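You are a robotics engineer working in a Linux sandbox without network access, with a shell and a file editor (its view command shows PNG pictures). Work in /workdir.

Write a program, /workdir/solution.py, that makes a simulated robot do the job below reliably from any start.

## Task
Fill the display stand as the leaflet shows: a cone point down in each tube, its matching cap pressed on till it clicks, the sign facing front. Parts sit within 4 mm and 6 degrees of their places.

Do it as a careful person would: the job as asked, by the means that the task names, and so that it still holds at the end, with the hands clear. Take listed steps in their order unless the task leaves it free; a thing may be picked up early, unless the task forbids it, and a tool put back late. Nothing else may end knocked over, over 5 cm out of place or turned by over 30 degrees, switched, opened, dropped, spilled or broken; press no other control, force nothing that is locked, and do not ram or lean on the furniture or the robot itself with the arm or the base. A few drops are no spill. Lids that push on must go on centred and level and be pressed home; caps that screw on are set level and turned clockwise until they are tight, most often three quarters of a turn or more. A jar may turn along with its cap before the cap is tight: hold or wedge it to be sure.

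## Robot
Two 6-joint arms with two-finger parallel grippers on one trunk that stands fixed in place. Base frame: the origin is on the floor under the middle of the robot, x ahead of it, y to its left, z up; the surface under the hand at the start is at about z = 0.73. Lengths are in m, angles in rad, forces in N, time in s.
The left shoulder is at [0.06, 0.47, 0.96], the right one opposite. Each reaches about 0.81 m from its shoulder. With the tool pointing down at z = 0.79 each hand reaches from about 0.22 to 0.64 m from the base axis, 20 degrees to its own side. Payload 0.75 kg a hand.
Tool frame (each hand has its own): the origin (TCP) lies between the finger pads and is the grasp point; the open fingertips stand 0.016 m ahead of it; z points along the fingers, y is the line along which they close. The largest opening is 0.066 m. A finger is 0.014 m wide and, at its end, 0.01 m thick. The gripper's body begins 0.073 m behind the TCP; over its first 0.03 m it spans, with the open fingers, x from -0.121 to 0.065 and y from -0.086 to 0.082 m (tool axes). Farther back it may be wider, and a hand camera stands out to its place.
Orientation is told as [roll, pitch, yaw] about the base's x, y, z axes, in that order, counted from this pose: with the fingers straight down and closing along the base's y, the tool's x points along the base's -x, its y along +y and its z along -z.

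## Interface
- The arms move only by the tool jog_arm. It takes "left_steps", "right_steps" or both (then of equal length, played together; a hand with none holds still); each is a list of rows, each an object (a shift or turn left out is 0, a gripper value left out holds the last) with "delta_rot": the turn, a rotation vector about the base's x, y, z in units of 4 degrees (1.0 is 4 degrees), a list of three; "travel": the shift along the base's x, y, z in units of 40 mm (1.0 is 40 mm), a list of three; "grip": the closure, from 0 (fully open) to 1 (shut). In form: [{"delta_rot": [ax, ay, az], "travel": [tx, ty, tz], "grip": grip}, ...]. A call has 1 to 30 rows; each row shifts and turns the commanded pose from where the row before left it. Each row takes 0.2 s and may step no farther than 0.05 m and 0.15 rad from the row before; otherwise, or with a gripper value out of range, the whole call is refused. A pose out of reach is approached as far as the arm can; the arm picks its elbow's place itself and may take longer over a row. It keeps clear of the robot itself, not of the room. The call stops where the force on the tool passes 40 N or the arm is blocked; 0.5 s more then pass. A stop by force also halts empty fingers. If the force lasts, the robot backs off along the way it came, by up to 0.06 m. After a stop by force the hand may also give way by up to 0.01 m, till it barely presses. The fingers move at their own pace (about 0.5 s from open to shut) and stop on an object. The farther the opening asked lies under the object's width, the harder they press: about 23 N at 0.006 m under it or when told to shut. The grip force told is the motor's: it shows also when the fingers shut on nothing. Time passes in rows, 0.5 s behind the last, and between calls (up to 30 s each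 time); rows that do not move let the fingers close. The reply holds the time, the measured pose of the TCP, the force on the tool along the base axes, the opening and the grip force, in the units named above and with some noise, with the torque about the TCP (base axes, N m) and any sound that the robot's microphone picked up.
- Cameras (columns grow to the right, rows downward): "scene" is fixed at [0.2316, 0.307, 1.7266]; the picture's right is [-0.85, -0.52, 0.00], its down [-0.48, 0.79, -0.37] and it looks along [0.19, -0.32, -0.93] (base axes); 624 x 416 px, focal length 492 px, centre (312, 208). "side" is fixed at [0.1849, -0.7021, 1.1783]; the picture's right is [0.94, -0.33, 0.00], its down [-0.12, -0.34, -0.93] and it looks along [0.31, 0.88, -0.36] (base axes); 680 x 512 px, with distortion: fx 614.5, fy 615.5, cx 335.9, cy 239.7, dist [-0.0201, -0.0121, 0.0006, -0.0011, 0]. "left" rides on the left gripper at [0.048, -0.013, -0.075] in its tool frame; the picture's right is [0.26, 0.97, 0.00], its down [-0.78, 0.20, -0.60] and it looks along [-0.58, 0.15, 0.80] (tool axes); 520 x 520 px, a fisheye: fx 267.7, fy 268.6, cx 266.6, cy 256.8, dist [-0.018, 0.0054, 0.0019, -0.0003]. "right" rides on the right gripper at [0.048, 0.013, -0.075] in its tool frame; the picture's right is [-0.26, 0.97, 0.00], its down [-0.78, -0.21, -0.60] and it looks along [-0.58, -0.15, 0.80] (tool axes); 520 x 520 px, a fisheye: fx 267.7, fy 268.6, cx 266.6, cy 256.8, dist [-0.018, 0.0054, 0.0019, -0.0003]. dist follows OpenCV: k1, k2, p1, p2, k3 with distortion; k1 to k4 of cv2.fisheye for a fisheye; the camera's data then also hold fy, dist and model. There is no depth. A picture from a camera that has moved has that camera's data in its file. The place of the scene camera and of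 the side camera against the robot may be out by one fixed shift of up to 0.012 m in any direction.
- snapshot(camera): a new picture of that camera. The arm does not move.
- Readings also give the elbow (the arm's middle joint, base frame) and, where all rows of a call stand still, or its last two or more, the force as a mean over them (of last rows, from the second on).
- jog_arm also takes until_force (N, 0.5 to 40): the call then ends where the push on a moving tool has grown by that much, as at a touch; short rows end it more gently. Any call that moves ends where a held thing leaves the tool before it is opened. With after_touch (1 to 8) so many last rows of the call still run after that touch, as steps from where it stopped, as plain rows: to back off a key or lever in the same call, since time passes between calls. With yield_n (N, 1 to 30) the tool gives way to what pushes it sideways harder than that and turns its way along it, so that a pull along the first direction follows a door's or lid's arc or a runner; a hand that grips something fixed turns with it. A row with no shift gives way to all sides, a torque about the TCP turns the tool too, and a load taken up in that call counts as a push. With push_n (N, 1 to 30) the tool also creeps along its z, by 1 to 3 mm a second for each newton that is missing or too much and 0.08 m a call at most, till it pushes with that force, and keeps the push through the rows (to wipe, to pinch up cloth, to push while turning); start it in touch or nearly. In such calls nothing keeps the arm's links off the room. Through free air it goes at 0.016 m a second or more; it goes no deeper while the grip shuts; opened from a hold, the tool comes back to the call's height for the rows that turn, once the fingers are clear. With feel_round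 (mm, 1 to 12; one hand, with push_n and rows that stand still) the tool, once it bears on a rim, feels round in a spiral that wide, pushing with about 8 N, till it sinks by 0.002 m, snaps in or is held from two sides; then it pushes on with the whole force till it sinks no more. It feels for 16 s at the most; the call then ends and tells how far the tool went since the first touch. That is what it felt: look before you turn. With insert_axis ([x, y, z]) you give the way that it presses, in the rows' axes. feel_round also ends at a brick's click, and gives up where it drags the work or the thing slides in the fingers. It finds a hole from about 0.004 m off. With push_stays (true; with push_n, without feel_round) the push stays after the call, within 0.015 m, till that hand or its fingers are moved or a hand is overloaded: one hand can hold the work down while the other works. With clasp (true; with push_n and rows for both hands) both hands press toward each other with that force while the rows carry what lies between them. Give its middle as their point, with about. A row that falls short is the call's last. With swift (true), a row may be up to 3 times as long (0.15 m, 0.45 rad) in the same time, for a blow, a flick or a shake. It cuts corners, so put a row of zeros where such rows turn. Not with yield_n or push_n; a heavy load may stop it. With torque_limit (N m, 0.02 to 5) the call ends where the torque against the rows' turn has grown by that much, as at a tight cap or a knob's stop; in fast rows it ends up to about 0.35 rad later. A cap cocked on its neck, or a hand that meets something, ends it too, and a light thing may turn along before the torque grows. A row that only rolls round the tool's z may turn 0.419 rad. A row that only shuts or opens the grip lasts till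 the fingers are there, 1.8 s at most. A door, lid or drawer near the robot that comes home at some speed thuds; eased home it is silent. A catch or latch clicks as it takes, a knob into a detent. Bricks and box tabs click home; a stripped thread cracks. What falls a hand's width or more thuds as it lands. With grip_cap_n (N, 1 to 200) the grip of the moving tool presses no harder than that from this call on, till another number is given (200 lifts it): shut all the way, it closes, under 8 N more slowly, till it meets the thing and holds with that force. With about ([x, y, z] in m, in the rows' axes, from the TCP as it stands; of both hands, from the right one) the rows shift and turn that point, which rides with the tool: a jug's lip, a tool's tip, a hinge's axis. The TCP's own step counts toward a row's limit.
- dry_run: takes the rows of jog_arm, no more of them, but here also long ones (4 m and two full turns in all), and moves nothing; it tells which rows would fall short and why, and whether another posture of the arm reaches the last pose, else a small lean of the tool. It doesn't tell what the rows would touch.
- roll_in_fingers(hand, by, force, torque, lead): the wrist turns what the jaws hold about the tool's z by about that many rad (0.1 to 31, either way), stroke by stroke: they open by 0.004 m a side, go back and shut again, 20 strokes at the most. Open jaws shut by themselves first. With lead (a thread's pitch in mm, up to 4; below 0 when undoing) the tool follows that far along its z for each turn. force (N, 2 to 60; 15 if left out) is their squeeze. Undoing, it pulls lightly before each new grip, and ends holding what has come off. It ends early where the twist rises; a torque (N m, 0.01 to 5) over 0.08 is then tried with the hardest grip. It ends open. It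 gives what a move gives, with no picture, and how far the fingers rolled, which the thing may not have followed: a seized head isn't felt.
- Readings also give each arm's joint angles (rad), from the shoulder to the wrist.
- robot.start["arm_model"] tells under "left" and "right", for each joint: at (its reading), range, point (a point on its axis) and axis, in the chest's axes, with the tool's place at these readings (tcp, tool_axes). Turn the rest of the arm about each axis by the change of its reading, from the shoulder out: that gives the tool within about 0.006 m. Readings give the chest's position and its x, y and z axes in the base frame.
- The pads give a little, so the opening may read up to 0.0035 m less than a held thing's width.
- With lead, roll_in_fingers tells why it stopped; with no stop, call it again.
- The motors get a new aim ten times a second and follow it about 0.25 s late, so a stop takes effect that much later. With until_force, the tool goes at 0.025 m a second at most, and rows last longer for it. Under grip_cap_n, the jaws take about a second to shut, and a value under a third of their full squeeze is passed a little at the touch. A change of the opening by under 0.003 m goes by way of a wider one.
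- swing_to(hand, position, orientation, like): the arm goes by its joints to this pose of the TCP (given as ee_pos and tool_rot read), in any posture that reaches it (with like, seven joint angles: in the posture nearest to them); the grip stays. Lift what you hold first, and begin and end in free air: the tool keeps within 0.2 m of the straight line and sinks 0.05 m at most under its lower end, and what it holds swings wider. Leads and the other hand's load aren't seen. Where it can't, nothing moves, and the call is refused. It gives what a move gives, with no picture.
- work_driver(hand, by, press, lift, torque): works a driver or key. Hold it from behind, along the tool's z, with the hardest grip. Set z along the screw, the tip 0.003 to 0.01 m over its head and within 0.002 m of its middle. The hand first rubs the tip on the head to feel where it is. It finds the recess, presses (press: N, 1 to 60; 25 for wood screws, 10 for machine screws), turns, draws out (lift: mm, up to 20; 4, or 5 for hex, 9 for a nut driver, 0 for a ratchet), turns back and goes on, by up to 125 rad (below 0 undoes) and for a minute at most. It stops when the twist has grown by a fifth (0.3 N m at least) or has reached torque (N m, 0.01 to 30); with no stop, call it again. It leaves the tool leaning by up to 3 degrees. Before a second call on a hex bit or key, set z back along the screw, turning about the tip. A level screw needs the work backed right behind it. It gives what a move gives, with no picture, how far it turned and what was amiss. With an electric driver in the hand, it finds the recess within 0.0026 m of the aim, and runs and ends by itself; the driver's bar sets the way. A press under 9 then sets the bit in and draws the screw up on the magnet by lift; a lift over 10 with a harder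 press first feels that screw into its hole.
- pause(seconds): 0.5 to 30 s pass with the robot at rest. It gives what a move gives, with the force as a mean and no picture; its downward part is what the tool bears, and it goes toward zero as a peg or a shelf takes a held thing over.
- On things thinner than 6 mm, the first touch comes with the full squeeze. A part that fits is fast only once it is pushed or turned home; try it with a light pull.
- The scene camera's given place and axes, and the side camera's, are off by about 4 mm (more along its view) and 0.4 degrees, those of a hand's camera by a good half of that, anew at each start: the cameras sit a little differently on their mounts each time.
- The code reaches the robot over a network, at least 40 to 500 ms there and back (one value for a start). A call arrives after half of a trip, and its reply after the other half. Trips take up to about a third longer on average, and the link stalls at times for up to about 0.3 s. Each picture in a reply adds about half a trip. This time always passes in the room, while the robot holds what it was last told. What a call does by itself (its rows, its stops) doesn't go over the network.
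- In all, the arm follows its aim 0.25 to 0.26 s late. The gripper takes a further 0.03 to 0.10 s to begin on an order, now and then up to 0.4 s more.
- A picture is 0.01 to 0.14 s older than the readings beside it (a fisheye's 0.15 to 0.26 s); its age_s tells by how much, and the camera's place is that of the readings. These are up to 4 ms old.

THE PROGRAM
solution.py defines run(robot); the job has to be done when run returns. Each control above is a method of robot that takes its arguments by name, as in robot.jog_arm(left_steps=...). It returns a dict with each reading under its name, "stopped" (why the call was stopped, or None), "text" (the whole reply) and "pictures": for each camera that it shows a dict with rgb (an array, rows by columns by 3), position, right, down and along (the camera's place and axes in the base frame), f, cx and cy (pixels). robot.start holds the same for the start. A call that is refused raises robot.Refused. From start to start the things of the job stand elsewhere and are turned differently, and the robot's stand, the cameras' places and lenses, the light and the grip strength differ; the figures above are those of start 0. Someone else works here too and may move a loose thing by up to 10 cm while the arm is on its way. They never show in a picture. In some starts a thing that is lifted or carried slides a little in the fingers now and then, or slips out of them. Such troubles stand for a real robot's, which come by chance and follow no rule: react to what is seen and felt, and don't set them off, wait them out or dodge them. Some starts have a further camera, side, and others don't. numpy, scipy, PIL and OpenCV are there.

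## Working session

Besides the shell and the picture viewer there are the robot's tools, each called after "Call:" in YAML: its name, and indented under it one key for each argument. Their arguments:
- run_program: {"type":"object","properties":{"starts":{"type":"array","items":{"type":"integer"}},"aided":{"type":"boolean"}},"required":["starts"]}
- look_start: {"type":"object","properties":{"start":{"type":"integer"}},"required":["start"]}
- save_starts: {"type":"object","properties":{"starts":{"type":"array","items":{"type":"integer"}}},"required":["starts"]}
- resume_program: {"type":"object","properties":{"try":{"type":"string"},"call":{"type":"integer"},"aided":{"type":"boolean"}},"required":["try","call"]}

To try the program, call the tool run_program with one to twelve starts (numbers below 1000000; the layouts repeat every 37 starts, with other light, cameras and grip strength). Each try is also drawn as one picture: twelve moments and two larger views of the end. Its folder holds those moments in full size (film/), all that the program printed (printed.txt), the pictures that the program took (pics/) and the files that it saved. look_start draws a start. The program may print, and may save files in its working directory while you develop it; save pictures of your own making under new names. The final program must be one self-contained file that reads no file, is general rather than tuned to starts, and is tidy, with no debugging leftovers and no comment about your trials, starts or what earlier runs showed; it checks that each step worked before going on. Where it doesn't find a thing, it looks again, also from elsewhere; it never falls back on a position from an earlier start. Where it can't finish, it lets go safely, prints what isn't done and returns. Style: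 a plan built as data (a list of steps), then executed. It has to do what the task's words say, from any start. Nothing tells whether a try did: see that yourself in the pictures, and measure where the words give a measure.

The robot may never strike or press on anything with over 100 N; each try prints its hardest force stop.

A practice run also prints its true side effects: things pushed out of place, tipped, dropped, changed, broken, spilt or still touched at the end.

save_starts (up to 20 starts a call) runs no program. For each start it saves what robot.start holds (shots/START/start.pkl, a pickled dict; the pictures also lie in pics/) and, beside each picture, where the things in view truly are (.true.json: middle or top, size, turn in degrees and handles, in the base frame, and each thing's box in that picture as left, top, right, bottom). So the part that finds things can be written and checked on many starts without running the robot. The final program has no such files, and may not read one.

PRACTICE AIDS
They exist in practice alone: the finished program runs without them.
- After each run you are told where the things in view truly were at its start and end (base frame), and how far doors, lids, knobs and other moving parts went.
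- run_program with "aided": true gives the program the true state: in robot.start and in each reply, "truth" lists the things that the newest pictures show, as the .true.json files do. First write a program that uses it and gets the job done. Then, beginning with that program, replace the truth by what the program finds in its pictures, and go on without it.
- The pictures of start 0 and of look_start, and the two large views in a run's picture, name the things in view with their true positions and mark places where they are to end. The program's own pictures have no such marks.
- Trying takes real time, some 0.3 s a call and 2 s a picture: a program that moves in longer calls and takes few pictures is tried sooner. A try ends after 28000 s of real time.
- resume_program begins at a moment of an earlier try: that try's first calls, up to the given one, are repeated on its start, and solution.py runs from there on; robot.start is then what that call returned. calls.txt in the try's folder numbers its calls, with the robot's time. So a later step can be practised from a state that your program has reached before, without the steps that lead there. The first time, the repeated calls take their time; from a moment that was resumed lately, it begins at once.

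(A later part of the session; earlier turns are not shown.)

```bash
cd /workdir && wc -l src/*.py && cat src/j_job.py
```

```text
   149 src/a_geom.py
    73 src/b_kin.py
   166 src/c_edges.py
   177 src/d_shapes.py
   344 src/e_world.py
   202 src/f_find.py
   189 src/g_arm.py
   324 src/h_plan.py
   218 src/i_cell.py
   435 src/j_job.py
    45 src/tracer.py
  2322 total
from i_cell import *  # DEV

# ---------------------------------------------------------- handling parts

HOLE_DEPTH, SLOT_DEPTH, SLOT_WIDTH, SIGN_THICKNESS = 0.0278, 0.01, 0.0042, 0.003
CONE_IN_TUBE, CAP_ON_TUBE = pose(None, 0.004 * UP), pose(None, 0.108 * UP)
SIGN_IN_STAND = pose(None, [0, -0.049, 0.006])
CONE_PLACES = [(20 * more, pose(None, (0.036 + more) * UP)) for more in (0, 0.012, 0.024, 0.036)]
SIGN_PLACES = [(cost, SIGN_IN_STAND @ pose(rot([lean, 0, 0]), 0.037 * UP) @ pose(None, -0.033 * UP))
               for cost, lean in ((0, 0.0), (0.2, 0.1), (0.5, 0.2), (1.0, 0.3), (2.0, 0.4), (4.0, 0.5))]

PROBES = {TUBE: [(2.4, 0), (3.6, 0), (1.2, 0), (2.8, 1.3), (2.8, -1.3), (4.8, 0), (0, 0)],
          CONE: [(0, 0), (2, 0), (-2, 0), (0, 2), (0, -2)],
          CAP: [(1.1, 0), (2.2, 0), (1.1, 1.2), (1.1, -1.2), (-0.3, 0), (0, 1.2), (0, -1.2), (3.3, 0)],
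          SIGN: [(1.2, 0), (2.2, 0), (1.2, 1.8), (1.2, -1.8), (0, 0), (1.2, 3.6), (1.2, -3.6)]}


def lean_of(T):
    return rotvec(T[:3, :3])[0]


def targets(base, places):
    return [(cost, base.pose() @ place) for cost, place in places]


@dataclass
class Carry:
    """A held part and the place, in another body's axes, that it is on its way to."""
    arm: Arm
    part: Body
    base: Body
    place: np.ndarray

    def aim(self, up=0.0, aside=0.0):
        """The tool pose that has the part this high over its place."""
        return shifted(self.base.pose() @ self.place @ inv(self.part.local_pose()), up * UP + aside)

    def slant(self):
        """How far the line of sight from the place to the camera goes aside for each length that it rises."""
        way = (self.aim() @ self.arm.hand.lens())[:3, 3] - (self.base.pose() @ self.place)[:3, 3]
        return way * [1, 1, 0] / max(way[2], np.linalg.norm(way[:2]) / 0.7)

    def probes(self):
        """Where to try a part at a mouth. A load pushes the hand aside, so it begins on the side that leads it in."""
        give = self.arm.give(self.part.foot)
        if self.part.shape is SIGN:
            across_slot = self.base.pose()[:3, 1]
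            give = (give @ across_slot) * across_slot
        back = -unit(give)
        return [0.001 * (a * back + b * np.cross(UP, back)) for a, b in PROBES[self.part.shape]]

    def offset(self):
        return self.part.foot - (self.base.pose() @ self.place)[:3, 3]

    def height(self):
        return self.offset()[2]


class Job(Cell):
    def __init__(self, robot):
        super().__init__(robot)
        self.placed = {}

    def fetch(self, shape, colour, base, places):
        """Get a loose part of this kind into a hand that can bring it to one of some (cost, place) pairs on a base."""
        loose = [p for p in self.parts if p.shape is shape and p.colour == colour and p not in self.placed.values()]
        self.seek([b for b in self.blocks if b is self.stand or any(part.parent is b for part in self.parts)])
        self.seek(loose, any)
        loose = [p for p in loose if isinstance(p.parent, Hand)] or [p for p in loose if p.known]
        cost, part, route = np.inf, None, None
        for plan in (plan_carry, plan_staging if shape is CAP else plan_relay):
            for candidate in loose if cost > 4 else ():
                found = plan(Room(self.world, (candidate,)), candidate, targets(base, places), cost)
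                if found[0] < cost:
                    (cost, route), part = found, candidate
        if part is None:
            for candidate in loose:
                if candidate.parent is None:
                    candidate.miss()
            raise Trouble(f"no {loose[0].name} can be brought to its place")
        trace("note", text=f"fetch {part.name} cost {cost:.2f} " + " > ".join(f"{h.side} tilt {np.degrees(np.arccos(-G[2, 2])):.0f} at {(apply(G, PINCH) * 1000).round()}" if h else f"table {G[:2, 3].round(2)}" for h, G in route))  # DEV
        for hand, G in route:
            if hand is None:
                self.set_down(part, [(0, G)])
            elif not isinstance(part.parent, Hand):
                self.take(self.arms[hand.side], part, G)
            elif part.parent is not hand:
                self.hand_over(self.arms[hand.side], part, G)
        return part

    def free_caps(self):
        """Move aside the caps that would be hard to get at once the tubes stand in the stand."""
        tubes = apply(self.stand.pose(), np.concatenate([seat + 1.05 * TUBE.skin for seat in STAND.seats]))
        rods = [part for part in self.parts if part.shape in (TUBE, CONE)]
        for cap in [part for part in self.parts if part.shape is CAP and part.known]:
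            later = Room(self.world, [cap] + rods, more=tubes)
            cost_later = taking_cost(later, CAP, cap.pose()) if cap.parent is None else np.inf
            if cost_later > 2.5:
                spots = [(taking_cost(later, CAP, spot), spot) for _, spot in Room(self.world).free_spots()[:12]]
                cost, route = plan_carry(Room(self.world, (cap,)), cap, spots)
                trace("note", text=f"free cap at {cap.foot.round(3)}: later {cost_later:.1f} now {cost:.1f}")  # DEV
                if cost < cost_later and cap.parent is None:
                    (hand, G), = route
                    self.take(self.arms[hand.side], cap, G)
                if cap.parent is not None:
                    self.set_down(cap, spots)

    def take(self, arm, part, G):
        """Pick a part up by the grasp G, after looking at it from above."""
        grip, rack = GRIPS[part.shape], part.parent
        self.travel(arm, Room(self.world).raised(part.pose() @ G, hand_solid(grip.to_take)), opening=grip.to_take)
        self.spot(arm, part)
        if arm.hand.pose()[2, 3] > (part.pose() @ G)[2, 3] + 0.06:
            arm.move(shifted(part.pose() @ G, 0.03 * UP))
            self.spot(arm, part)
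        T = part.pose() @ G
        arm.move(shifted(T, 0.022 * UP), T, step=[FAST, SLOW])
        arm.settle(T, 0.0015)
        self.shut_on(arm, part, G)
        if rack:
            self.world.loosen(rack.slot, NUDGED)
        T = arm.hand.pose()
        arm.move(shifted(T, 0.03 * UP), Room(self.world).raised(T, self.hulls(arm)), step=[SLOW, FAST])
        self.feel(part)

    def spot(self, arm, part):
        """Make sure of the place of a part that is to be taken."""
        view = self.observe(arm, part.parent)
        if self.check(view, part, 0.55) is False and part.parent is None:
            self.refind(view, part)

    def shut_on(self, arm, part, G):
        """Shut the jaws on a part: they centre it and set it square to them."""
        arm.jaws(0, GRIPS[part.shape].force)
        arm.has_touched = False
        if not -0.004 < arm.hand.opening - part.shape.width(G) < 0.002:
            arm.jaws(GRIPS[part.shape].to_take)
            raise Trouble(f"the jaws have missed the {part.name}")
        pinch = apply(inv(arm.hand.pose()) @ part.pose() @ G, PINCH)
        local = shifted(inv(G), (pinch - PINCH) * [1, 0, 1])
        hold(arm.hand, part, local if part.shape is SIGN else spun(local, np.arctan2(-G[0, 1], G[1, 1])), PINCHED)

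    def feel(self, part):
        """The jaws' opening must still be the part's width."""
        if part.parent.opening < max(part.shape.width(inv(part.local_pose())) - 0.005, 0.001):
            part.lose()
            raise Trouble(f"the {part.name} has slipped out of the hand")

    def watch(self, part, focus=None):
        """Feel and see how a held part lies in the fingers; returns the view."""
        self.feel(part)
        arm = self.arms[part.parent.side]
        view = self.observe(arm, focus)
        track(view, part, knocked=arm.has_touched)
        arm.has_touched = False
        return view

    def hand_over(self, taker, part, G):
        """Pass a held part to the other hand, in the air between the arms."""
        giver, grip = self.other(taker), GRIPS[part.shape]
        self.watch(part)
        _, T, G = plan_meeting(part.shape, giver.hand, inv(part.local_pose()), taker.hand, G, margin=0.0)
        if G is None:
            raise Trouble("the hands can't meet")
        self.travel(giver, T @ inv(part.local_pose()))
        self.watch(part)
        self.cross(taker, approach(taker.hand, part.pose() @ G)[0], opening=FULL_OPENING)
        leaver = taker
        try:
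            for stage in (1, 2):
                track(taker.look(), part)
                taker.move(approach(taker.hand, part.pose() @ G)[stage], step=SLOW, opening=grip.to_take)
            self.shut_on(taker, part, G)
            leaver = giver
        finally:
            leaver.jaws(grip.to_take)
            leaver.move(backed(leaver.hand.pose(), 0.07), step=2 * SLOW)
        self.park(giver)

    def set_down(self, part, spots):
        """Set a held part down on the best of some (cost, pose) spots of the table."""
        arm, room = self.arms[part.parent.side], Room(self.world)
        _, index, spin = plan_placing(room, arm.hand, part.shape, inv(part.local_pose()), spots, margin=0.0)
        if index is None:
            raise Trouble(f"there is no room to set the {part.name} down")
        place = spun(spots[index][1], spin)
        self.travel(arm, room.raised(place @ inv(part.local_pose()), self.hulls(arm)))
        self.watch(part)
        T = place @ inv(part.local_pose())
        arm.move(shifted(T, 0.012 * UP), shifted(T, -0.002 * UP), step=[FAST, CREEP], touching=True)
        arm.jaws(GRIPS[part.shape].to_let_go)
        part.put(None, place, [0.003, 0.003, 0, 0, 0, 0])
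        arm.move(shifted(arm.hand.pose(), 0.035 * UP), step=SLOW)

    def bring(self, part, base, places):
        """Carry a held part over the best of some (cost, place) pairs on a base, as it now lies in the fingers."""
        arm = self.arms[part.parent.side]
        for _ in range(3):
            room, local = Room(self.world), part.local_pose()
            _, index, spin = plan_placing(room, arm.hand, part.shape, inv(local), targets(base, places), margin=0.0)
            if index is None:
                break
            carry = Carry(arm, part, base, spun(places[index][1], spin))
            self.travel(arm, room.raised(carry.aim(), self.hulls(arm)))
            self.line_up(carry)
            if extent(gap(inv(local), inv(part.local_pose())) * [1, 1, 1, 0.2, 0.2, 0.2]) < 0.004:
                return carry
        raise Trouble(f"the {part.name} has slid in the fingers")

    def line_up(self, carry):
        """Measure the held part and what it goes into."""
        view = self.watch(carry.part, self.stand)
        if carry.base is not self.stand:
            self.check(view, carry.base, 0.6)

    def enter(self, carry, mouth, inside, slant=0.0):
        """Lower a part past a mouth, which lies this high over its place; try beside it where it catches on the rim."""
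        for aside in carry.probes():
            def over(height):
                return carry.aim(mouth + height, aside + height * slant)
            carry.arm.move(over(0.012))
            self.line_up(carry)
            carry.arm.move(over(0.004), over(max(inside - mouth, -0.01) / 3), carry.aim(inside, aside / 2),
                           step=CREEP, touching=True)
            trace("note", text=f"{carry.part.name} entered {(carry.offset() * 1000).round(1)} mouth {mouth * 1000:.1f} inside {inside * 1000:.1f} aside {(aside * 1000).round(1)} slant {np.round(slant, 2)}")  # DEV
            self.feel(carry.part)
            if carry.height() < max((mouth + inside) / 2, 0.003):
                return
        raise Trouble(f"the {carry.part.name} catches on the rim")

    def sink(self, carry, mouth):
        """Lower a rod, by sight along the line of sight, into a hole whose mouth lies this high over its place."""
        self.enter(carry, mouth, mouth - (0.011 if carry.part.shape is TUBE else 0.015), slant=carry.slant())
        if carry.part.shape is CONE:
            self.line_up(carry)
            trace("note", text=f"seen {(carry.offset() * 1000).round(1)}")  # DEV
            if np.linalg.norm(carry.offset()[:2]) > TUBE.r_top or carry.height() > mouth - 0.005:
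                raise Trouble(f"the {carry.part.name} has missed its tube")
        carry.arm.move(carry.aim(), step=1.5 * SLOW, touching=True)
        trace("note", text=f"down {(carry.offset() * 1000).round(1)}")  # DEV
        if carry.height() > 0.01:
            raise Trouble(f"the {carry.part.name} sticks on its way down")

    def let_go(self, carry, seat, place):
        """Open the jaws, draw back and note the part in its place."""
        arm, part = carry.arm, carry.part
        arm.jaws(GRIPS[part.shape].to_let_go)
        rest(part, carry.base, place)
        self.placed[part.shape, seat] = part
        self.world.loosen(self.stand.slot, NUDGED)
        arm.move(shifted(arm.hand.pose(), 0.035 * UP), step=SLOW)

    def set_tube(self, seat):
        places = [(0, pose(None, STAND.seats[seat]))]
        carry = self.bring(self.fetch(TUBE, None, self.stand, places), self.stand, places)
        self.sink(carry, HOLE_DEPTH)
        self.let_go(carry, seat, places[0][1])

    def set_cone(self, seat):
        tube = self.placed[TUBE, seat]
        carry = self.bring(self.fetch(CONE, self.colours[seat], tube, CONE_PLACES), tube, CONE_PLACES)
        self.sink(carry, TUBE.height - carry.place[2, 3])
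        self.let_go(carry, seat, CONE_IN_TUBE)

    def set_cap(self, seat):
        tube, places = self.placed[TUBE, seat], [(0, CAP_ON_TUBE)]
        carry = self.bring(self.fetch(CAP, self.colours[seat], tube, places), tube, places)
        arm, force = carry.arm, 0
        arm.sounds = ""
        self.enter(carry, TUBE.height - CAP_ON_TUBE[2, 3], 0.002)
        while not arm.clicked and force < 25 and carry.height() > -0.006:
            arm.press(carry.aim(), tube.top, force + np.array([1.5, 3.5, 5]))
            force += 5
            trace("note", text=f"press {force}: {(gap(carry.aim(), arm.hand.pose()) * 1000).round(1)} {arm.sounds}")  # DEV
        arm.press(arm.hand.pose(), tube.top, [force / 2, 0, -2])
        if not arm.clicked:
            raise Trouble("the cap has not clicked")
        self.let_go(carry, seat, CAP_ON_TUBE)

    def set_sign(self, seat):
        """The hand leans forward, away from the tubes: the sign's foot goes into the slot aslant, and is then set upright."""
        upright = self.bring(self.fetch(SIGN, None, self.stand, SIGN_PLACES), self.stand, SIGN_PLACES)
        arm, lean = upright.arm, lean_of(upright.place)
        wedged = SLOT_DEPTH - 0.0015 - (SLOT_WIDTH - SIGN_THICKNESS * np.cos(lean)) / np.tan(max(lean, 0.15))
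        aslant = SIGN_IN_STAND @ pose(rot([lean, 0, 0]), [0, 0.001 * lean, wedged])
        self.enter(Carry(arm, self.sign, self.stand, aslant), SLOT_DEPTH - wedged, 0.0)
        T = upright.aim()
        rest(self.sign, self.stand, SIGN_IN_STAND)
        self.placed[SIGN, seat] = self.sign
        self.erect_sign(arm, T, lean)

    def erect_sign(self, arm, T, lean):
        """Cage the sign's top edge between the fingertips, bring it over the slot by the tool pose T, and let go."""
        arm.jaws(SIGN_THICKNESS + 0.002 + 0.011 * np.tan(lean))
        arm.move(T, step=CREEP / 2)
        arm.jaws(GRIPS[SIGN].to_let_go)
        self.world.loosen(self.stand.slot, NUDGED)
        arm.move(shifted(arm.hand.pose(), 0.03 * UP), step=CREEP)

    def straighten_sign(self, error):
        """Come down astride a sign that lies askew in its slot, and set it right."""
        room = Room(self.world, (self.sign,))
        ends = plan_ends(room, SIGN, targets(self.stand, SIGN_PLACES))
        if not ends:
            raise Trouble("no hand can reach the sign")
        _, hand, G, index = ends[0]
        arm, place = self.arms[hand.side], SIGN_PLACES[index][1]

        def tool(*shift):
            return self.stand.pose() @ shifted(place @ G, np.add(shift, 0.002 * UP))

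        astride = -0.03 * error[3]
        self.travel(arm, room.raised(tool(0, astride, 0), self.hulls(arm)), opening=GRIPS[SIGN].to_let_go + 0.003)
        self.observe(arm, self.stand)
        arm.move(tool(0, astride, 0.025))
        self.observe(arm, self.stand)
        arm.move(tool(0, astride, 0), step=CREEP, touching=True)
        if abs(error[4]) > 0.06:
            arm.jaws(0, force=3)
            arm.move(tool((0.002 + abs(error[0])) * np.sign(error[4]), 0, 0), step=CREEP / 2, touching=True)
        self.erect_sign(arm, tool(0, 0, 0), lean_of(place))

    def measure_sign(self):
        """How far the sign lies from its place, or None: it may lean in the slot, or rest on one of its ends."""
        for view in self.close_views(self.sign, self.stand, tilt=0.1):
            fits = []
            for lean, slope in itertools.product((0, 0.15, -0.15), (0, 0.11, -0.11)):
                local = SIGN_IN_STAND @ pose(rot([lean, slope, 0]), [-0.02 * slope, 0.004 * lean, 0.045 * abs(slope)])
                self.sign.put(self.stand, local, [0.001 + 0.02 * abs(slope), 0.0004, 0.0005, 0.04, 0.01, 0.005])
                sighting = self.world.sight(view, self.sign)
                fits.append((sighting.score - 0.5 * sighting.surprise ** 2 - 30 * abs(slope), local, sighting))
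            _, self.sign.local, sighting = max(fits, key=first)
            trace("sight", name="sign in slot", sighting=sighting, slot=self.sign.slot)  # DEV
            if len(sighting.hits) >= 60 and sighting.share > 0.6:
                self.world.accept(sighting)
                return gap(SIGN_IN_STAND, self.sign.local_pose())
        return None

    def sign_stands(self):
        for _ in range(4):
            error = self.measure_sign()
            trace("note", text=f"sign error {None if error is None else (error * 1000).round(1)}")  # DEV
            if error is None or np.abs(error[3:5]).max() < 0.06:
                return error is not None
            self.straighten_sign(error)
        raise Trouble("the sign won't stand upright")

    def is_seen(self, part):
        """Whether a part shows in its place on the stand, from where the nearer hand is or else from other sides."""
        here = self.observe(self.arms_near(part)[0], self.stand)
        return any(self.check(view, part, 0.55) or (part.shape is CONE and cone_colour(view, part) == part.colour)
                   for view in itertools.chain([here], self.close_views(part, self.stand, tilt=0.5)))

    def install(self, shape, seat):
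        """Bring a part of this kind to a seat of the stand, and see that it is there."""
        if (shape, seat) not in self.placed:
            {TUBE: self.set_tube, CONE: self.set_cone, CAP: self.set_cap, SIGN: self.set_sign}[shape](seat)
        self.seek([self.stand])
        part = self.placed[shape, seat]
        if not (self.sign_stands() if shape is SIGN else self.is_seen(part)):
            self.placed.pop((shape, seat)).lose()
            raise Trouble(f"the {part.name} is not in its place")

    def seat_order(self, side):
        """The lower tier before the upper, each from the far end, so that the hand passes over the least."""
        far = np.linalg.norm(apply(self.stand.pose(), STAND.seats) - SHOULDER[side], axis=1)
        return sorted(range(len(far)), key=lambda seat: (STAND.seats[seat, 2], -far[seat]))

    def recover(self):
        for arm in self.arms.values():
            with contextlib.suppress(Trouble):
                self.rise(arm)

    def empty_hands(self):
        for part in self.parts:
            if isinstance(part.parent, Hand):
                self.set_down(part, Room(self.world).free_spots())


# ---------------------------------------------------------------- the plan

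ATTEMPTS = 5


@dataclass
class Step:
    label: str
    action: object
    args: tuple = ()


def opening_steps(job):
    return [Step("find the things and read the leaflet", job.survey)] + [
        Step(f"learn the {side} arm's errors", job.calibrate, (side,)) for side in ("right", "left")]


def filling_steps(job):
    colours = job.colours
    return ([Step("clear the caps from round the stand", job.free_caps)]
            + [Step(f"stand a tube in hole {k + 1}", job.install, (TUBE, k)) for k in job.seat_order("left")]
            + [Step("tell the cones' colours", job.sort_cones)]
            + [Step(f"put a {colours[k]} cone in tube {k + 1}", job.install, (CONE, k)) for k in job.seat_order("right")]
            + [Step(f"press a {colours[k]} cap on tube {k + 1}", job.install, (CAP, k)) for k in job.seat_order("left")]
            + [Step("tell the sign's front", job.read_sign), Step("stand the sign in its slot", job.install, (SIGN, 0))])


def closing_steps(job):
    return [Step("set down what is still held", job.empty_hands), Step("take the hands clear", job.park_both)]


def attempt(job, step):
    """Try a step till it has worked; False where it never does."""
    trace("note", text="== " + step.label)  # DEV
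    for _ in range(ATTEMPTS):
        try:
            step.action(*step.args)
            return True
        except (Trouble, np.linalg.LinAlgError) as trouble:
            print(f"{step.label}: {trouble}")
            trace("note", text=f"TROUBLE {trouble}")  # DEV
            job.recover()
    return False


def execute(job, steps):
    """Take steps in their order, up to one that can't be done; returns those that are left."""
    return list(itertools.dropwhile(lambda step: attempt(job, step), steps))


def run(robot):
    job = Job(robot)
    left = execute(job, opening_steps(job))
    left = left + [Step("fill the stand", None)] if left else execute(job, filling_steps(job))
    left += [step for step in closing_steps(job) if not attempt(job, step)]
    print("not done: " + "; ".join(step.label for step in left) if left else "done")
```

```bash
cd /workdir && cat src/i_cell.py
```

```text
from h_plan import *  # DEV

# ------------------------------------------------- getting about and looking

PARK = {side: pose(TOOL_DOWN, [0.25, -0.47 * SIDE[side], 1.03]) for side in SIDE}
LOOKOUTS = [(0.42, 0.15), (0.45, -0.15), (0.3, 0.3), (0.26, 0.1), (0.58, 0.25), (0.3, -0.25), (0.6, -0.1), (0.3, -0.05)]
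NUDGED = np.array([0.0007, 0.0007, 0, 0, 0, 0.008])
SHOVED = np.array([0.005, 0.005, 0, 0, 0, 0.05])


def rest(part, base, place):
    """Note a part in a seat, with the play that it has there."""
    if part.shape is CONE and base.shape is TUBE:
        part.put(base, place, [0.001, 0.001, 0.0005, 0.03, 0.03, 0], pivot=CONE.height * UP)
    else:
        lean = 0.004 if part.shape is TUBE else 0.012
        part.put(base, place, [0.0004, 0.0004, 0.0005, lean, lean, 0])


class Cell:
    """The robot and the things on its table."""

    def __init__(self, robot):
        self.robot = robot
        self.world = world = World()
        self.arms = {side: Arm(robot, world, side) for side in SIDE}
        self.cameras = {name: world.allot([0.008] * 3 + [0.005] * 3)
                        for name in ("scene", "side") if name in robot.start["pictures"]}
        self.stand, self.leaflet = Body(world, "stand", STAND), Body(world, "leaflet", LEAFLET)
        self.cone_rack, self.tube_rack = Body(world, "cone rack", CONE_RACK), Body(world, "tube rack", TUBE_RACK)
        self.holder = Body(world, "sign holder", SIGN_HOLDER)
        self.blocks = [self.stand, self.cone_rack, self.tube_rack, self.holder]
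        self.parts = [Body(world, colour + " cap", CAP, colour) for colour in COLOURS * 2]
        for rack, name, shape in ((self.tube_rack, "tube", TUBE), (self.cone_rack, "cone", CONE), (self.holder, "sign", SIGN)):
            for seat in rack.shape.seats:
                self.parts.append(Body(world, name, shape))
                rest(self.parts[-1], rack, pose(None, seat))
        self.sign, self.colours = self.parts[-1], None

    def other(self, arm):
        return next(other for other in self.arms.values() if other is not arm)

    def held(self, arm):
        return next((part for part in self.parts if part.parent is arm.hand), None)

    def hulls(self, arm):
        part = self.held(arm)
        return loaded(part.shape, part.local_pose()) if part else hand_solid(round(arm.hand.opening, 3))

    def rise(self, arm):
        T = arm.hand.pose()
        high = Room(self.world).raised(T, self.hulls(arm))
        if high[2, 3] > T[2, 3] + 0.003:
            arm.move(high)

    def cross(self, arm, goal, opening=None):
        """Rise, and cross over everything to a tool pose."""
        other = self.other(arm)
        self.rise(arm)
        room = Room(self.world, more=wire(other.hand.pose(), self.hulls(other)))
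        arm.follow(plan_route(room, arm, goal, self.hulls(arm)), opening=opening)

    def park(self, arm):
        if extent(gap(PARK[arm.side], arm.hand.pose())) > 0.06:
            self.cross(arm, PARK[arm.side])

    def park_both(self):
        for arm in sorted(self.arms.values(), key=lambda arm: SIDE[arm.side] * arm.hand.pose()[1, 3]):
            self.park(arm)

    def travel(self, arm, goal, opening=None):
        """Cross to a tool pose once the other arm has made way."""
        self.park(self.other(arm))
        self.cross(arm, goal, opening)

    def check(self, view, body, least, samples=20):
        """Narrow a body's place by a view. False where it isn't there, None where too little of it is in view."""
        sighting = self.world.sight(view, body)
        trace("sight", name=body.name, sighting=sighting, slot=body.slot)  # DEV
        if len(sighting.hits) < samples:
            return None
        if sighting.contour_share < least or sighting.surprise > 5:
            return False
        self.world.accept(sighting)
        return True

    def observe(self, arm, focus=None):
        """Take a picture with a hand's camera and correct it by the blocks nearby; the focus has to be in its place."""
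        view = arm.look()
        eye = view.camera()[:3, 3]
        for block in sorted(self.blocks, key=lambda b: b is not focus):
            if not block.known or (block is not focus and np.linalg.norm(block.foot - eye) > 0.3):
                continue
            if self.check(view, block, 0.62, samples=40) is False and block is focus:
                self.doubt(view, block)
        return view

    def doubt(self, view, block):
        """A block's outline fits badly: it has been shoved a little, or its edges are faint, or it has gone."""
        sure = self.world.P.copy()
        self.world.loosen(block.slot, SHOVED)
        self.world.loosen(view.hand.stray, 4 * view.hand.stray_doubt)
        if not self.check(view, block, 0.7):
            self.world.P = sure
            if not self.check(view, block, 0.42):
                self.refind(view, block)

    def refind(self, view, body):
        """Seek a body near the place that it has gone from."""
        area = around(body.foot, 0.13)
        body.miss()
        find(view, body, area)
        raise Trouble(f"the {body.name} is not where it was")

    def view_of(self, arm, point, far, turn=0.0, tilt=0.0, focus=None, subject=None):
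        """A picture of a point from about this far; None where the arm can't get one."""
        T = plan_view(Room(self.world), arm.hand, point, far, turn, tilt, subject)
        if T is None:
            return None
        self.travel(arm, T, opening=None if self.held(arm) else FULL_OPENING)
        return self.observe(arm, focus)

    def arms_near(self, part):
        return sorted(self.arms.values(), key=lambda arm: np.linalg.norm(arm.hand.pose()[:3, 3] - part.top))

    def close_views(self, part, focus, tilt):
        """Pictures of a part from several sides, by the hand that is nearer to it first."""
        for arm, turn in itertools.product(self.arms_near(part), (0.0, 0.7, -0.7)):
            view = self.view_of(arm, part.top, 0.1, turn, tilt, focus, subject=part)
            if view:
                yield view

    def nearer_arm(self, point):
        return self.arms["left" if point[1] > 0 else "right"]

    def views(self):
        """Pictures of the table: from the fixed cameras with the arms parked, then from the hands' lookouts."""
        self.park_both()
        for name, slot in self.cameras.items():
            view = View(self.world, Picture(self.robot.snapshot(camera=name)["pictures"][name]), slot)
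            trace("room", view=view)  # DEV
            for block in self.blocks:
                if block.known:
                    self.check(view, block, 0.7)
            yield view
        for spot in LOOKOUTS:
            view = self.view_of(self.nearer_arm(spot), np.r_[spot, TABLE], 0.28)
            if view:
                yield view

    def seek(self, bodies, enough=all):
        """Look about till all (or any) of these bodies are known."""
        views = self.views()
        while not enough(body.known for body in bodies):
            view = next(views, None)
            if view is None:
                raise Trouble("not found: " + ", ".join(body.name for body in bodies if not body.known))
            for body in bodies:
                if not body.known:
                    find(view, body)

    def survey(self):
        """Find everything on the table and read the leaflet's plan of the stand."""
        needed = self.blocks[:3] + [self.leaflet, self.holder]
        for view in self.views():
            for body in needed + [part for part in self.parts if part.shape is CAP]:
                if not body.known:
                    find(view, body)
            if self.leaflet.known and not self.colours:
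                spots = LEAFLET.dots[:, None] + 0.003 * ALL_WAYS
                colours = [colour_at(view, apply(self.leaflet.pose(), P)) for P in spots]
                self.colours = colours if all(colours.count(colour) == 2 for colour in COLOURS) else None
            if self.colours and all(body.known for body in needed):
                return self.world.note_table()
        raise Trouble("not found: " + (", ".join(body.name for body in needed if not body.known) or "the leaflet's plan"))

    def calibrate(self, side):
        """Learn how far an arm's readings are out, from views of the stand."""
        arm, seen = self.arms[side], 0
        for far, turn, tilt in ((0.2, 0, 0.1), (0.15, 0.5, 0.3), (0.13, -0.4, 0.5), (0.2, 0.3, 0.0), (0.16, -0.2, 0.2)):
            view = self.view_of(arm, self.stand.top, far, turn, tilt, focus=self.stand)
            if view and seen == 0:
                self.world.accept(self.world.sight_fingers(view))
            seen += view is not None
            if seen == 3:
                return
        raise Trouble(f"the {side} hand can't get a view of the stand")

    def sort_cones(self):
        """Tell the colours of the cones in their rack."""
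        cones, rack = [part for part in self.parts if part.shape is CONE], self.cone_rack
        for turn, tilt in ((0, 0.3), (0.6, 0.4), (-0.6, 0.4)):
            view = self.view_of(self.nearer_arm(rack.foot), rack.top + 0.04 * UP, 0.15, turn, tilt, focus=rack)
            for cone in cones if view else ():
                self.check(view, cone, 0.6)
                cone.colour = cone_colour(view, cone) or cone.colour
            if all(sum(cone.colour == colour for cone in cones) == 2 for colour in COLOURS):
                return
        raise Trouble("the cones' colours can't be told")

    def read_sign(self):
        """Turn the sign's own axes so that its printed face is the front (-y)."""
        sign, prints = self.sign, {}
        arm = self.nearer_arm(sign.foot)
        toward = sign.foot - SHOULDER[arm.side]
        turn = wrap(2 * (yaw_of(sign.pose()) + np.pi / 2 - np.arctan2(toward[1], toward[0]))) / 2
        for more, tilt in ((0, 0.6), (-np.pi * np.sign(turn), 0.0)):
            view = self.view_of(arm, sign.top, 0.1, turn + more, tilt, focus=self.holder)
            if view and self.check(view, sign, 0.55):
                side = np.sign(apply(inv(sign.pose()), view.camera()[:3, 3])[1])
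                prints[side] = print_share(view, sign, side)
                trace("note", text=f"print {side} {prints[side]:.3f}")  # DEV
                if prints[side] > 0.05:
                    break
        if not prints:
            raise Trouble("the sign's faces can't be seen")
        if prints.get(1, 0.02) > prints.get(-1, 0.02):
            rest(sign, sign.parent, spun(sign.local_pose(), np.pi))
```

```bash
cd /workdir && cat src/f_find.py && cat src/g_arm.py
```

```text
from e_world import *  # DEV

# ----------------------------------------------------------- finding things
#
# A picture is redrawn as seen from straight above, once for each level at which a shape has marks.
# The marks (edges and patches of colour) are then tried at every place and turn.

CELL = 0.0025
WORK_AREA = np.array([(0.16, -0.5), (0.9, 0.56)])
HUES = {"green": 2.41, "brown": 0.47, "yellow": 0.98, "pink": -0.52}
GREYS = {"slate": (-0.55, 0.35), "paper": (0.25, 0.55), "white": (0.3, 1.5)}
COLOURS = ("brown", "white", "pink")
PINCHED = np.array([0.001, 0.0003, 0.001, 0.007, 0.03, 0])
SWUNG = np.array([0.0008, 0.0003, 0.0008, 0.007, 0.04, 0])
SLID = np.array([0.002, 0.0003, 0.006, 0.007, 0.04, 0])
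SHIFTS = [(swing, SWUNG, 2) for swing in (0, 0.1, -0.1, 0.2, -0.2, 0.32, -0.32, 0.45, -0.45, 0.6, -0.6)] + [(0, SLID, 9)]


def likeness(tones, colour):
    """How well tones match a named colour, from 0 to 1."""
    red, green, blue = np.moveaxis(tones, -1, 0)
    a, b = red - (green + blue) / 2, 0.866 * (green - blue)
    light = (red + green + blue) / 3
    if colour == "dark":
        return np.clip(-light / 0.5, 0, 1)
    grey = 1 / (1 + (a * a + b * b) / 0.14 ** 2)
    if colour in HUES:
        return (1 - grey) * np.exp(-np.square(wrap(np.arctan2(b, a) - HUES[colour]) / 0.45))
    level, spread = GREYS[colour]
    return grey * np.exp(-np.square((light - level) / spread))


def colour_at(view, P):
    """The name of the colour that these points show, or None. Glare bleaches it, so the reddest third of them decides."""
    P = P[view.clear(P)]
    if len(P) < 9:
        return None
    tones = view.tones_at(P)
    tones = tones[np.argsort(tones[:, 1:].min(1) - tones[:, 0])[:len(P) // 3]]
    votes = {colour: np.median(likeness(tones, colour)) for colour in COLOURS}
    best = max(votes, key=votes.get)
    return best if votes[best] > 0.35 else None


def cone_colour(view, cone):
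    flank = [ring(z * UP, 0.043 * z, n=6) for z in np.linspace(0.07, 0.1, 5)]
    hollow = [ring(CONE.height * UP, radius, n=8) for radius in (0.0015, 0.004)]
    P = apply(cone.pose(), np.concatenate(flank + hollow)[:, 0])
    return colour_at(view, P[~view.world.hidden(view.camera()[:3, 3], P, cone)])


def print_share(view, sign, side):
    """The share of one of the sign's faces that is darker than what lies round it."""
    x, z = np.meshgrid(np.arange(-0.038, 0.0385, 0.0005), np.arange(0.012, 0.0385, 0.0005))
    P = apply(sign.pose(), np.dstack([x, np.full_like(x, side * 0.0015), z]))
    light = view.tones_at(P).mean(-1)
    return float(np.mean((cv2.morphologyEx(light, cv2.MORPH_CLOSE, np.ones((15, 15))) - light > 0.1) & view.clear(P)))


class Charts:
    """What a view shows over an area of the table, level by level, apart from the bodies that are known."""

    def __init__(self, view, area):
        self.view, self.charts = view, {}
        self.grid = np.stack(np.meshgrid(*(np.arange(a, b, CELL) for a, b in area.T), indexing="ij"), -1)
        self.taken = view.mask.copy()
        for body in view.world.bodies:
            P = apply(inv(view.camera()) @ body.pose(), body.shape.skin)
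            if P[:, 2].min() > 0:
                cv2.fillConvexPoly(self.taken, cv2.convexHull(view.picture.pixels(P).astype(np.int32)), 1)

    def chart(self, level, feature):
        """The match with a colour's name, or with an edge's direction in twelfths of a half turn."""
        if level not in self.charts:
            P = np.dstack([self.grid, np.full(self.grid.shape[:2], TABLE + level)])
            px = self.view.picture.project(self.view.camera(), P).astype(np.float32)
            tones = read_at(self.view.tones, px)
            slopes = [cv2.Sobel(tones, -1, *order, scale=0.125) for order in ((0, 1), (1, 0))]
            clear = in_frame(self.view.picture, px) & (read_at(self.taken, px) == 0)
            self.charts[level] = {"tones": tones, "slopes": slopes, "clear": clear}
        known = self.charts[level]
        if feature not in known:
            known[feature] = np.where(known["clear"], self.match(known, feature), 0.2).astype(np.float32)
        return known[feature]

    @staticmethod
    def match(known, feature):
        if feature == "white":
            light = known["tones"].mean(-1)
            above = light - cv2.morphologyEx(light, cv2.MORPH_OPEN, np.ones((15, 15)))
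            return likeness(known["tones"], feature) * np.clip(above / 0.08, 0, 1)
        if isinstance(feature, str):
            return likeness(known["tones"], feature)
        c, s = np.float32([np.cos(feature * np.pi / 12), np.sin(feature * np.pi / 12)])
        dx, dy = known["slopes"]
        across, along = np.square(c * dy - s * dx).mean(-1), np.square(c * dx + s * dy).mean(-1)
        return across / (across + 2 * along + 0.03 ** 2)


def search(view, edges, patches, turns, area=WORK_AREA, count=3):
    """The best (score, pose) for marks that stand on the table within an area."""
    points = np.concatenate([edges[:, 0]] + [P for _, P in patches])
    pad = int(np.linalg.norm(points[:, :2], axis=1).max() / CELL) + 2
    charts = Charts(view, area + pad * CELL * np.array([[-1], [1]]))
    rows, columns = np.array(charts.grid.shape[:2]) - 2 * pad

    def mean(P, features):
        total = np.zeros((rows, columns), np.float32)
        for (x, y, z), feature in zip(P, features):
            i, j = pad + round(x / CELL), pad + round(y / CELL)
            total += charts.chart(round(z / 0.004) * 0.004, feature)[i:i + rows, j:j + columns]
        return total / len(P)

    edges = edges[::1 + len(edges) // 100]
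    best, best_turn = np.zeros((2, rows, columns), np.float32)
    for turn in turns:
        T = flat_pose(0, 0, turn, 0)
        turned = moved(T, edges)
        directions = np.round(np.arctan2(turned[:, 1, 1], turned[:, 1, 0]) * 12 / np.pi).astype(int) % 12
        score = mean(turned[:, 0], directions.tolist())
        for colour, P in patches:
            score *= np.sqrt(mean(apply(T, P), [colour] * len(P)))
        best_turn[score > best] = turn
        best = np.maximum(best, score)
    peaks = np.argwhere((best == ndimage.maximum_filter(best, 7)) & (best > 0.1))
    peaks = peaks[np.argsort(-best[tuple(peaks.T)])[:count]]
    return [(float(best[i, j]), flat_pose(*charts.grid[i + pad, j + pad], best_turn[i, j], TABLE)) for i, j in peaks]


def marks(body):
    """The edges, patches and turns by which a body that stands on the table is sought."""
    shape = body.shape
    if shape is CAP:
        top = CAP.height * UP
        return ring(top, CAP.r_top, n=24), [(body.colour, ring(top, 0.006, n=8)[:, 0])] * 2, [0.0]
    return shape.top_edges, shape.patches, np.arange(0, 2 * np.pi / shape.symmetry, np.pi / 36)


def around(point, radius):
    return np.clip(point[:2] + [[-radius], [radius]], *WORK_AREA)


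def find(view, body, area=WORK_AREA):
    """Seek a lost body in a view and put it where its outline fits best; of like turns, in the one nearest to its last."""
    world, round_, last_seen = view.world, body.shape is CAP, body.last_seen
    yaw = 0.0 if last_seen is None else yaw_of(last_seen)

    def attempt(T):
        turn = 0.0 if round_ else yaw + wrap(body.shape.symmetry * (yaw_of(T) - yaw)) / body.shape.symmetry
        body.put(None, flat_pose(*T[:2, 3], turn, TABLE), [0.05, 0.05, 0, 0, 0, 0 if round_ else 0.3])
        world.pin(view, body, (0.004, 0.05))
        return world.sight(view, body)

    rated = []
    for score, T in search(view, *marks(body), area):
        if view.is_fixed and any(np.linalg.norm(T[:2, 3] - spot[:2]) < 0.02 for spot in body.not_at):
            continue
        state = world.x.copy(), world.P.copy()
        sighting = attempt(T)
        fits = len(sighting.hits) >= 15 and sighting.contour_share > (0.7 if view.is_fixed else 0.6)
        rated.append((score * sighting.contour_share * fits, T))
        trace("find", name=body.name, score=score, share=sighting.contour_share, n=len(sighting.hits), T=T)  # DEV
        world.x, world.P = state
    body.lose()
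    body.last_seen = last_seen
    rating, T = max(rated, key=first, default=(0, None))
    if rating > (0.45 if round_ else 0.24):
        world.accept(attempt(T))
    return body.known


def hold(hand, part, local, doubt):
    part.put(hand, local, doubt, pivot=apply(inv(local), PINCH))


def track(view, part, knocked=False):
    """Measure how a held part lies in the fingers. A knock swings it easily; that it has slid needs clear proof."""
    world, hand, was = view.world, part.parent, part.local_pose()
    x, P = world.x, world.P

    def rate(sighting):
        swing = rotvec(was[:3, :3].T @ part.local_pose(sighting.x)[:3, :3])[1]
        return sighting.score + np.sum(sighting.hits[sighting.foot] - 0.6) - (15 if knocked else 60) * abs(swing)

    sighting = world.sight(view, part)
    trace("sight", name=part.name, sighting=sighting, slot=part.slot)  # DEV
    best = rate(sighting), sighting, part.local, part.pivot
    for swing, doubt, proof in SHIFTS:
        if best[1].foot_share > (0.9 if abs(swing) < 0.2 and doubt is SWUNG else 0.8):
            continue
        world.x, world.P = x.copy(), P.copy()
        R = rot([0, swing, 0])
        hold(hand, part, pose(R, PINCH - R @ PINCH) @ was, doubt)
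        sighting = world.sight(view, part)
        if rate(sighting) - proof > best[0] and sighting.foot_share > 0.7:
            best = rate(sighting) - proof, sighting, part.local, part.pivot
            trace("sight", name=f"{'SLID' if doubt is SLID else 'SWUNG'} {(gap(was, part.local_pose(sighting.x)) * 1000).round()} " + part.name, sighting=sighting, slot=part.slot)  # DEV
    world.x, world.P = x, P
    _, sighting, part.local, part.pivot = best
    if sighting.foot_share > 0.5:
        world.accept(sighting)
    return sighting.foot_share > 0.5
from f_find import *  # DEV

# ------------------------------------------------------------------ moving
#
# A joint stays put till its aim leaves a band of friction, and then trails the aim by the band's edge.
# The aims are given with that lag added; the lag is learnt from where the joints come to rest.

RESTING_LAG = np.array([0.0, -0.024, -0.006, 0.0, 0.0, 0.0])
COMMAND_DOUBT = np.array([0.003, 0.003, 0.005, 0.006, 0.01, 0.006])
STIFFNESS = np.array([100.0, 250.0, 225.0, 15.0, 37.0, 10.0])
ROW_SHIFT, ROW_TURN = 0.048, 0.145
FAST, SLOW, CREEP = 0.03, 0.008, 0.003


def extent(way):
    """The length of a shift and turn, the turn counted at the end of a lever."""
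    return max(np.linalg.norm(way[:3]), 0.2 * np.linalg.norm(way[3:]), 1e-6)


def eased(length, step):
    """The shares of a way after each row, slowing toward its end."""
    shares, left = [], length
    while left > 0:
        left = left - min(step, left / 2) if left > min(step, CREEP) else 0.0
        shares.append(1 - left / length)
    return np.array(shares)


class Arm:
    def __init__(self, robot, world, side):
        self.robot, self.world, self.side, self.hand = robot, world, side, world.hands[side]
        self.sounds, self.has_touched = "", False
        self.take(robot.start)
        self.command = forward(side, self.hand.q + RESTING_LAG)
        self.way = np.zeros(6)
        self.trim = np.zeros(12)
        self.trim_cov = np.diag(np.r_[COMMAND_DOUBT, [0.002] * 6, [0.001] * 6] ** 2)

    def take(self, reply):
        """Keep the readings of a reply."""
        side = self.side
        angles = joints_from_reading(side, reply[side + "_joint angles"])
        R = Rotation.from_euler("xyz", reply[side + "_tool_rot"]).as_matrix() @ TOOL_DOWN
        self.read_pose(pose(R, reply[side + "_ee_pos"]), angles)
        self.hand.opening = reply[side + "_grip_width"]
        self.squeeze = reply[side + "_gripper_force"]  # DEV
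        self.sounds += str(reply.get("heard") or "")
        self.reply = reply

    @property
    def clicked(self):
        """Whether a cap has been heard to snap on, and not to pop off since."""
        return self.sounds.rfind("snap") > self.sounds.rfind("pop")

    def read_pose(self, T, near):
        q = inverse(self.side, T, near)
        self.hand.read(q if q is not None and np.abs(q - near).max() < 0.05 else near)

    def look(self):
        picture = Picture(self.robot.snapshot(camera=self.side)["pictures"][self.side])
        self.read_pose(picture.T @ inv(CAMERA_MOUNT[self.side]), self.hand.q)
        self.hand.wander()
        trace("look", arm=self, picture=picture)  # DEV
        return HandView(self.hand, picture)

    def lag(self, q, way):
        torque = weight_torques(self.side, q)
        middle = [0, -0.0076 - 0.0024 * torque[1], -0.006, -0.01 * torque[3], -0.005 * torque[4], 0]
        half = [0.0026, 0.0102 + 0.0012 * torque[1], 0.005, 0.003, 0.004, 0.004]
        return middle + self.trim[:6] + way * (half + self.trim[6:])

    def learn(self, distance):
        """Narrow the commanded pose and the lags from where the joints have come to rest."""
        q = self.hand.q
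        aims = inverse(self.side, self.command, q)
        if aims is None:
            return
        self.trim_cov[6:12, 6:12] += np.eye(6) * 0.001 ** 2 * min(distance / 0.1, 2.0)
        H = np.hstack([-np.linalg.pinv(jacobian(self.side, q), 1e-2), np.eye(6), np.diag(self.way)])
        miss = aims - q - self.lag(q, self.way)
        noise = np.where(np.abs(self.way) > 0.99, [0.001, 0.0015, 0.002, 0.003, 0.003, 0.003], 0.03)
        gain = np.linalg.solve(H @ self.trim_cov @ H.T + np.diag(noise ** 2), H @ self.trim_cov).T
        change = gain @ miss
        self.trim_cov -= gain @ H @ self.trim_cov
        self.command, self.trim = nudged(self.command, change[:6]), self.trim + change[6:]

    def play(self, commands, grip=None, **options):
        """Send commanded poses as rows."""
        rows = []
        for T in commands:
            way = gap(self.command, T)
            n = int(max(np.linalg.norm(way[:3]) / ROW_SHIFT, np.linalg.norm(way[3:]) / ROW_TURN)) + 1
            row = {"travel": (way[:3] / n / 0.04).tolist(), "delta_rot": (np.degrees(way[3:]) / n / 4).tolist()}
            rows += [row if grip is None else {**row, "grip": float(np.clip(grip, 0, 1))}] * n
            self.command = T
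        for k in range(0, len(rows), 30):
            try:
                self.take(self.robot.jog_arm(**{self.side + "_steps": rows[k:k + 30]}, **options))
            except self.robot.Refused as refusal:
                self.forget_command()
                raise Trouble(f"a move was refused: {refusal}") from refusal
            trace("jog", arm=self, rows=rows[k:k + 30], options=options)  # DEV
            if self.reply["stopped"]:
                self.forget_command()
                raise Trouble("the arm was stopped: " + self.reply["stopped"])

    def forget_command(self):
        self.way = np.zeros(6)
        self.command = forward(self.side, self.hand.q + self.lag(self.hand.q, self.way))
        self.trim_cov[:6, :6] += np.diag((3 * COMMAND_DOUBT) ** 2)

    def straight_path(self, goals, steps):
        """Joint readings, a row apart, along straight lines through true tool poses."""
        path = [self.hand.q]
        for goal, step in zip(goals, np.broadcast_to(steps, len(goals))):
            end = self.hand.joints_for(goal, path[-1])
            if end is None:
                raise Trouble("a pose is out of reach")
            start = forward(self.side, path[-1])
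            way = gap(start, forward(self.side, end))
            for share in eased(extent(way), step):
                path.append(inverse(self.side, nudged(start, way * share), path[-1]))
                if path[-1] is None:
                    raise Trouble("the way leads out of reach")

    def arched_path(self, goal, arch):
        """Joint readings, a row apart, that go evenly to a true tool pose while the shoulder rises and falls."""
        start, end = self.hand.q, self.hand.joints_for(goal)
        if end is None:
            raise Trouble("a pose is out of reach")
        t = np.linspace(0, np.pi, 30)
        path = start + np.outer(1 - np.cos(t), end - start) / 2
        path[:, 1] -= arch * np.sin(t)
        path[:, 4] = np.minimum(path[:, 4] + arch * np.sin(t) * np.cos(path[:, 3]).clip(0), JOINT_HIGH[4] - 0.05)
        poses = [forward(self.side, q) for q in path]
        along = np.cumsum([0] + [extent(gap(A, B)) for A, B in zip(poses, poses[1:])])
        marks = along[-1] * np.r_[0, eased(along[-1], FAST)]
        return np.column_stack([np.interp(marks, along, angles) for angles in path.T])

    def follow(self, path, opening=None, touching=False):
        """Take the joints along a path. With touching, the tool may be held short of its end."""
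        commands = []
        for before, q in zip(path, path[1:]):
            way = np.clip(0.9 * self.way + (q - before) / 0.001, -1, 1)
            if np.abs(way - self.way).max() > 1.2:
                commands.append(forward(self.side, before + self.lag(before, way)))
            commands.append(forward(self.side, q + self.lag(q, way)))
            self.way = way
        self.play(commands, None if opening is None else 1 - opening / FULL_OPENING)
        miss = gap(forward(self.side, path[-1]), forward(self.side, self.hand.q))
        trace("move", arm=self, miss=miss, touching=touching)  # DEV
        if touching:
            self.has_touched = True
            return
        if extent(miss) > 0.02:
            self.forget_command()
            raise Trouble("the arm fell short")
        self.learn(np.linalg.norm(np.diff(path, axis=0), axis=1).sum() / 2)

    def move(self, *goals, step=FAST, **how):
        """Go straight through true tool poses; step is the length of a row, one for all or one for each."""
        self.follow(self.straight_path(goals, step), **how)

    def settle(self, goal, tolerance):
        """Come to rest this near to a true tool pose, as far as friction allows."""
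        for _ in range(3):
            if extent(gap(goal, self.hand.pose())) < tolerance:
                return
            self.move(goal, step=CREEP)

    def give(self, point):
        """How far a point that rides with the tool goes aside for each length that a load lifts it."""
        J = jacobian(self.side, self.hand.q)
        J = J[:3] + np.cross(J[3:].T, point - self.hand.pose()[:3, 3]).T
        way = J @ (J[2] / STIFFNESS)
        return way * [1, 1, 0] / max(way[2], np.linalg.norm(way[:2]))

    def press(self, T, point, forces):
        """Bear down on a point with these forces, a row each, aiming the joints so that the tool keeps the pose T."""
        q = self.hand.joints_for(T, self.hand.q)
        J = jacobian(self.side, q)
        torque = J.T @ np.r_[-UP, np.cross(point - T[:3, 3], -UP)]
        self.way = np.clip(np.linalg.lstsq(J, np.r_[-UP, 0, 0, 0], rcond=1e-2)[0] / 0.5, -1, 1)
        self.play([forward(self.side, q + self.lag(q, self.way) + force * torque / STIFFNESS) for force in forces])

    def jaws(self, opening, force=None):
        options = {} if force is None else {"grip_cap_n": force}
        self.play([self.command], 1 - opening / FULL_OPENING, **options)
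```

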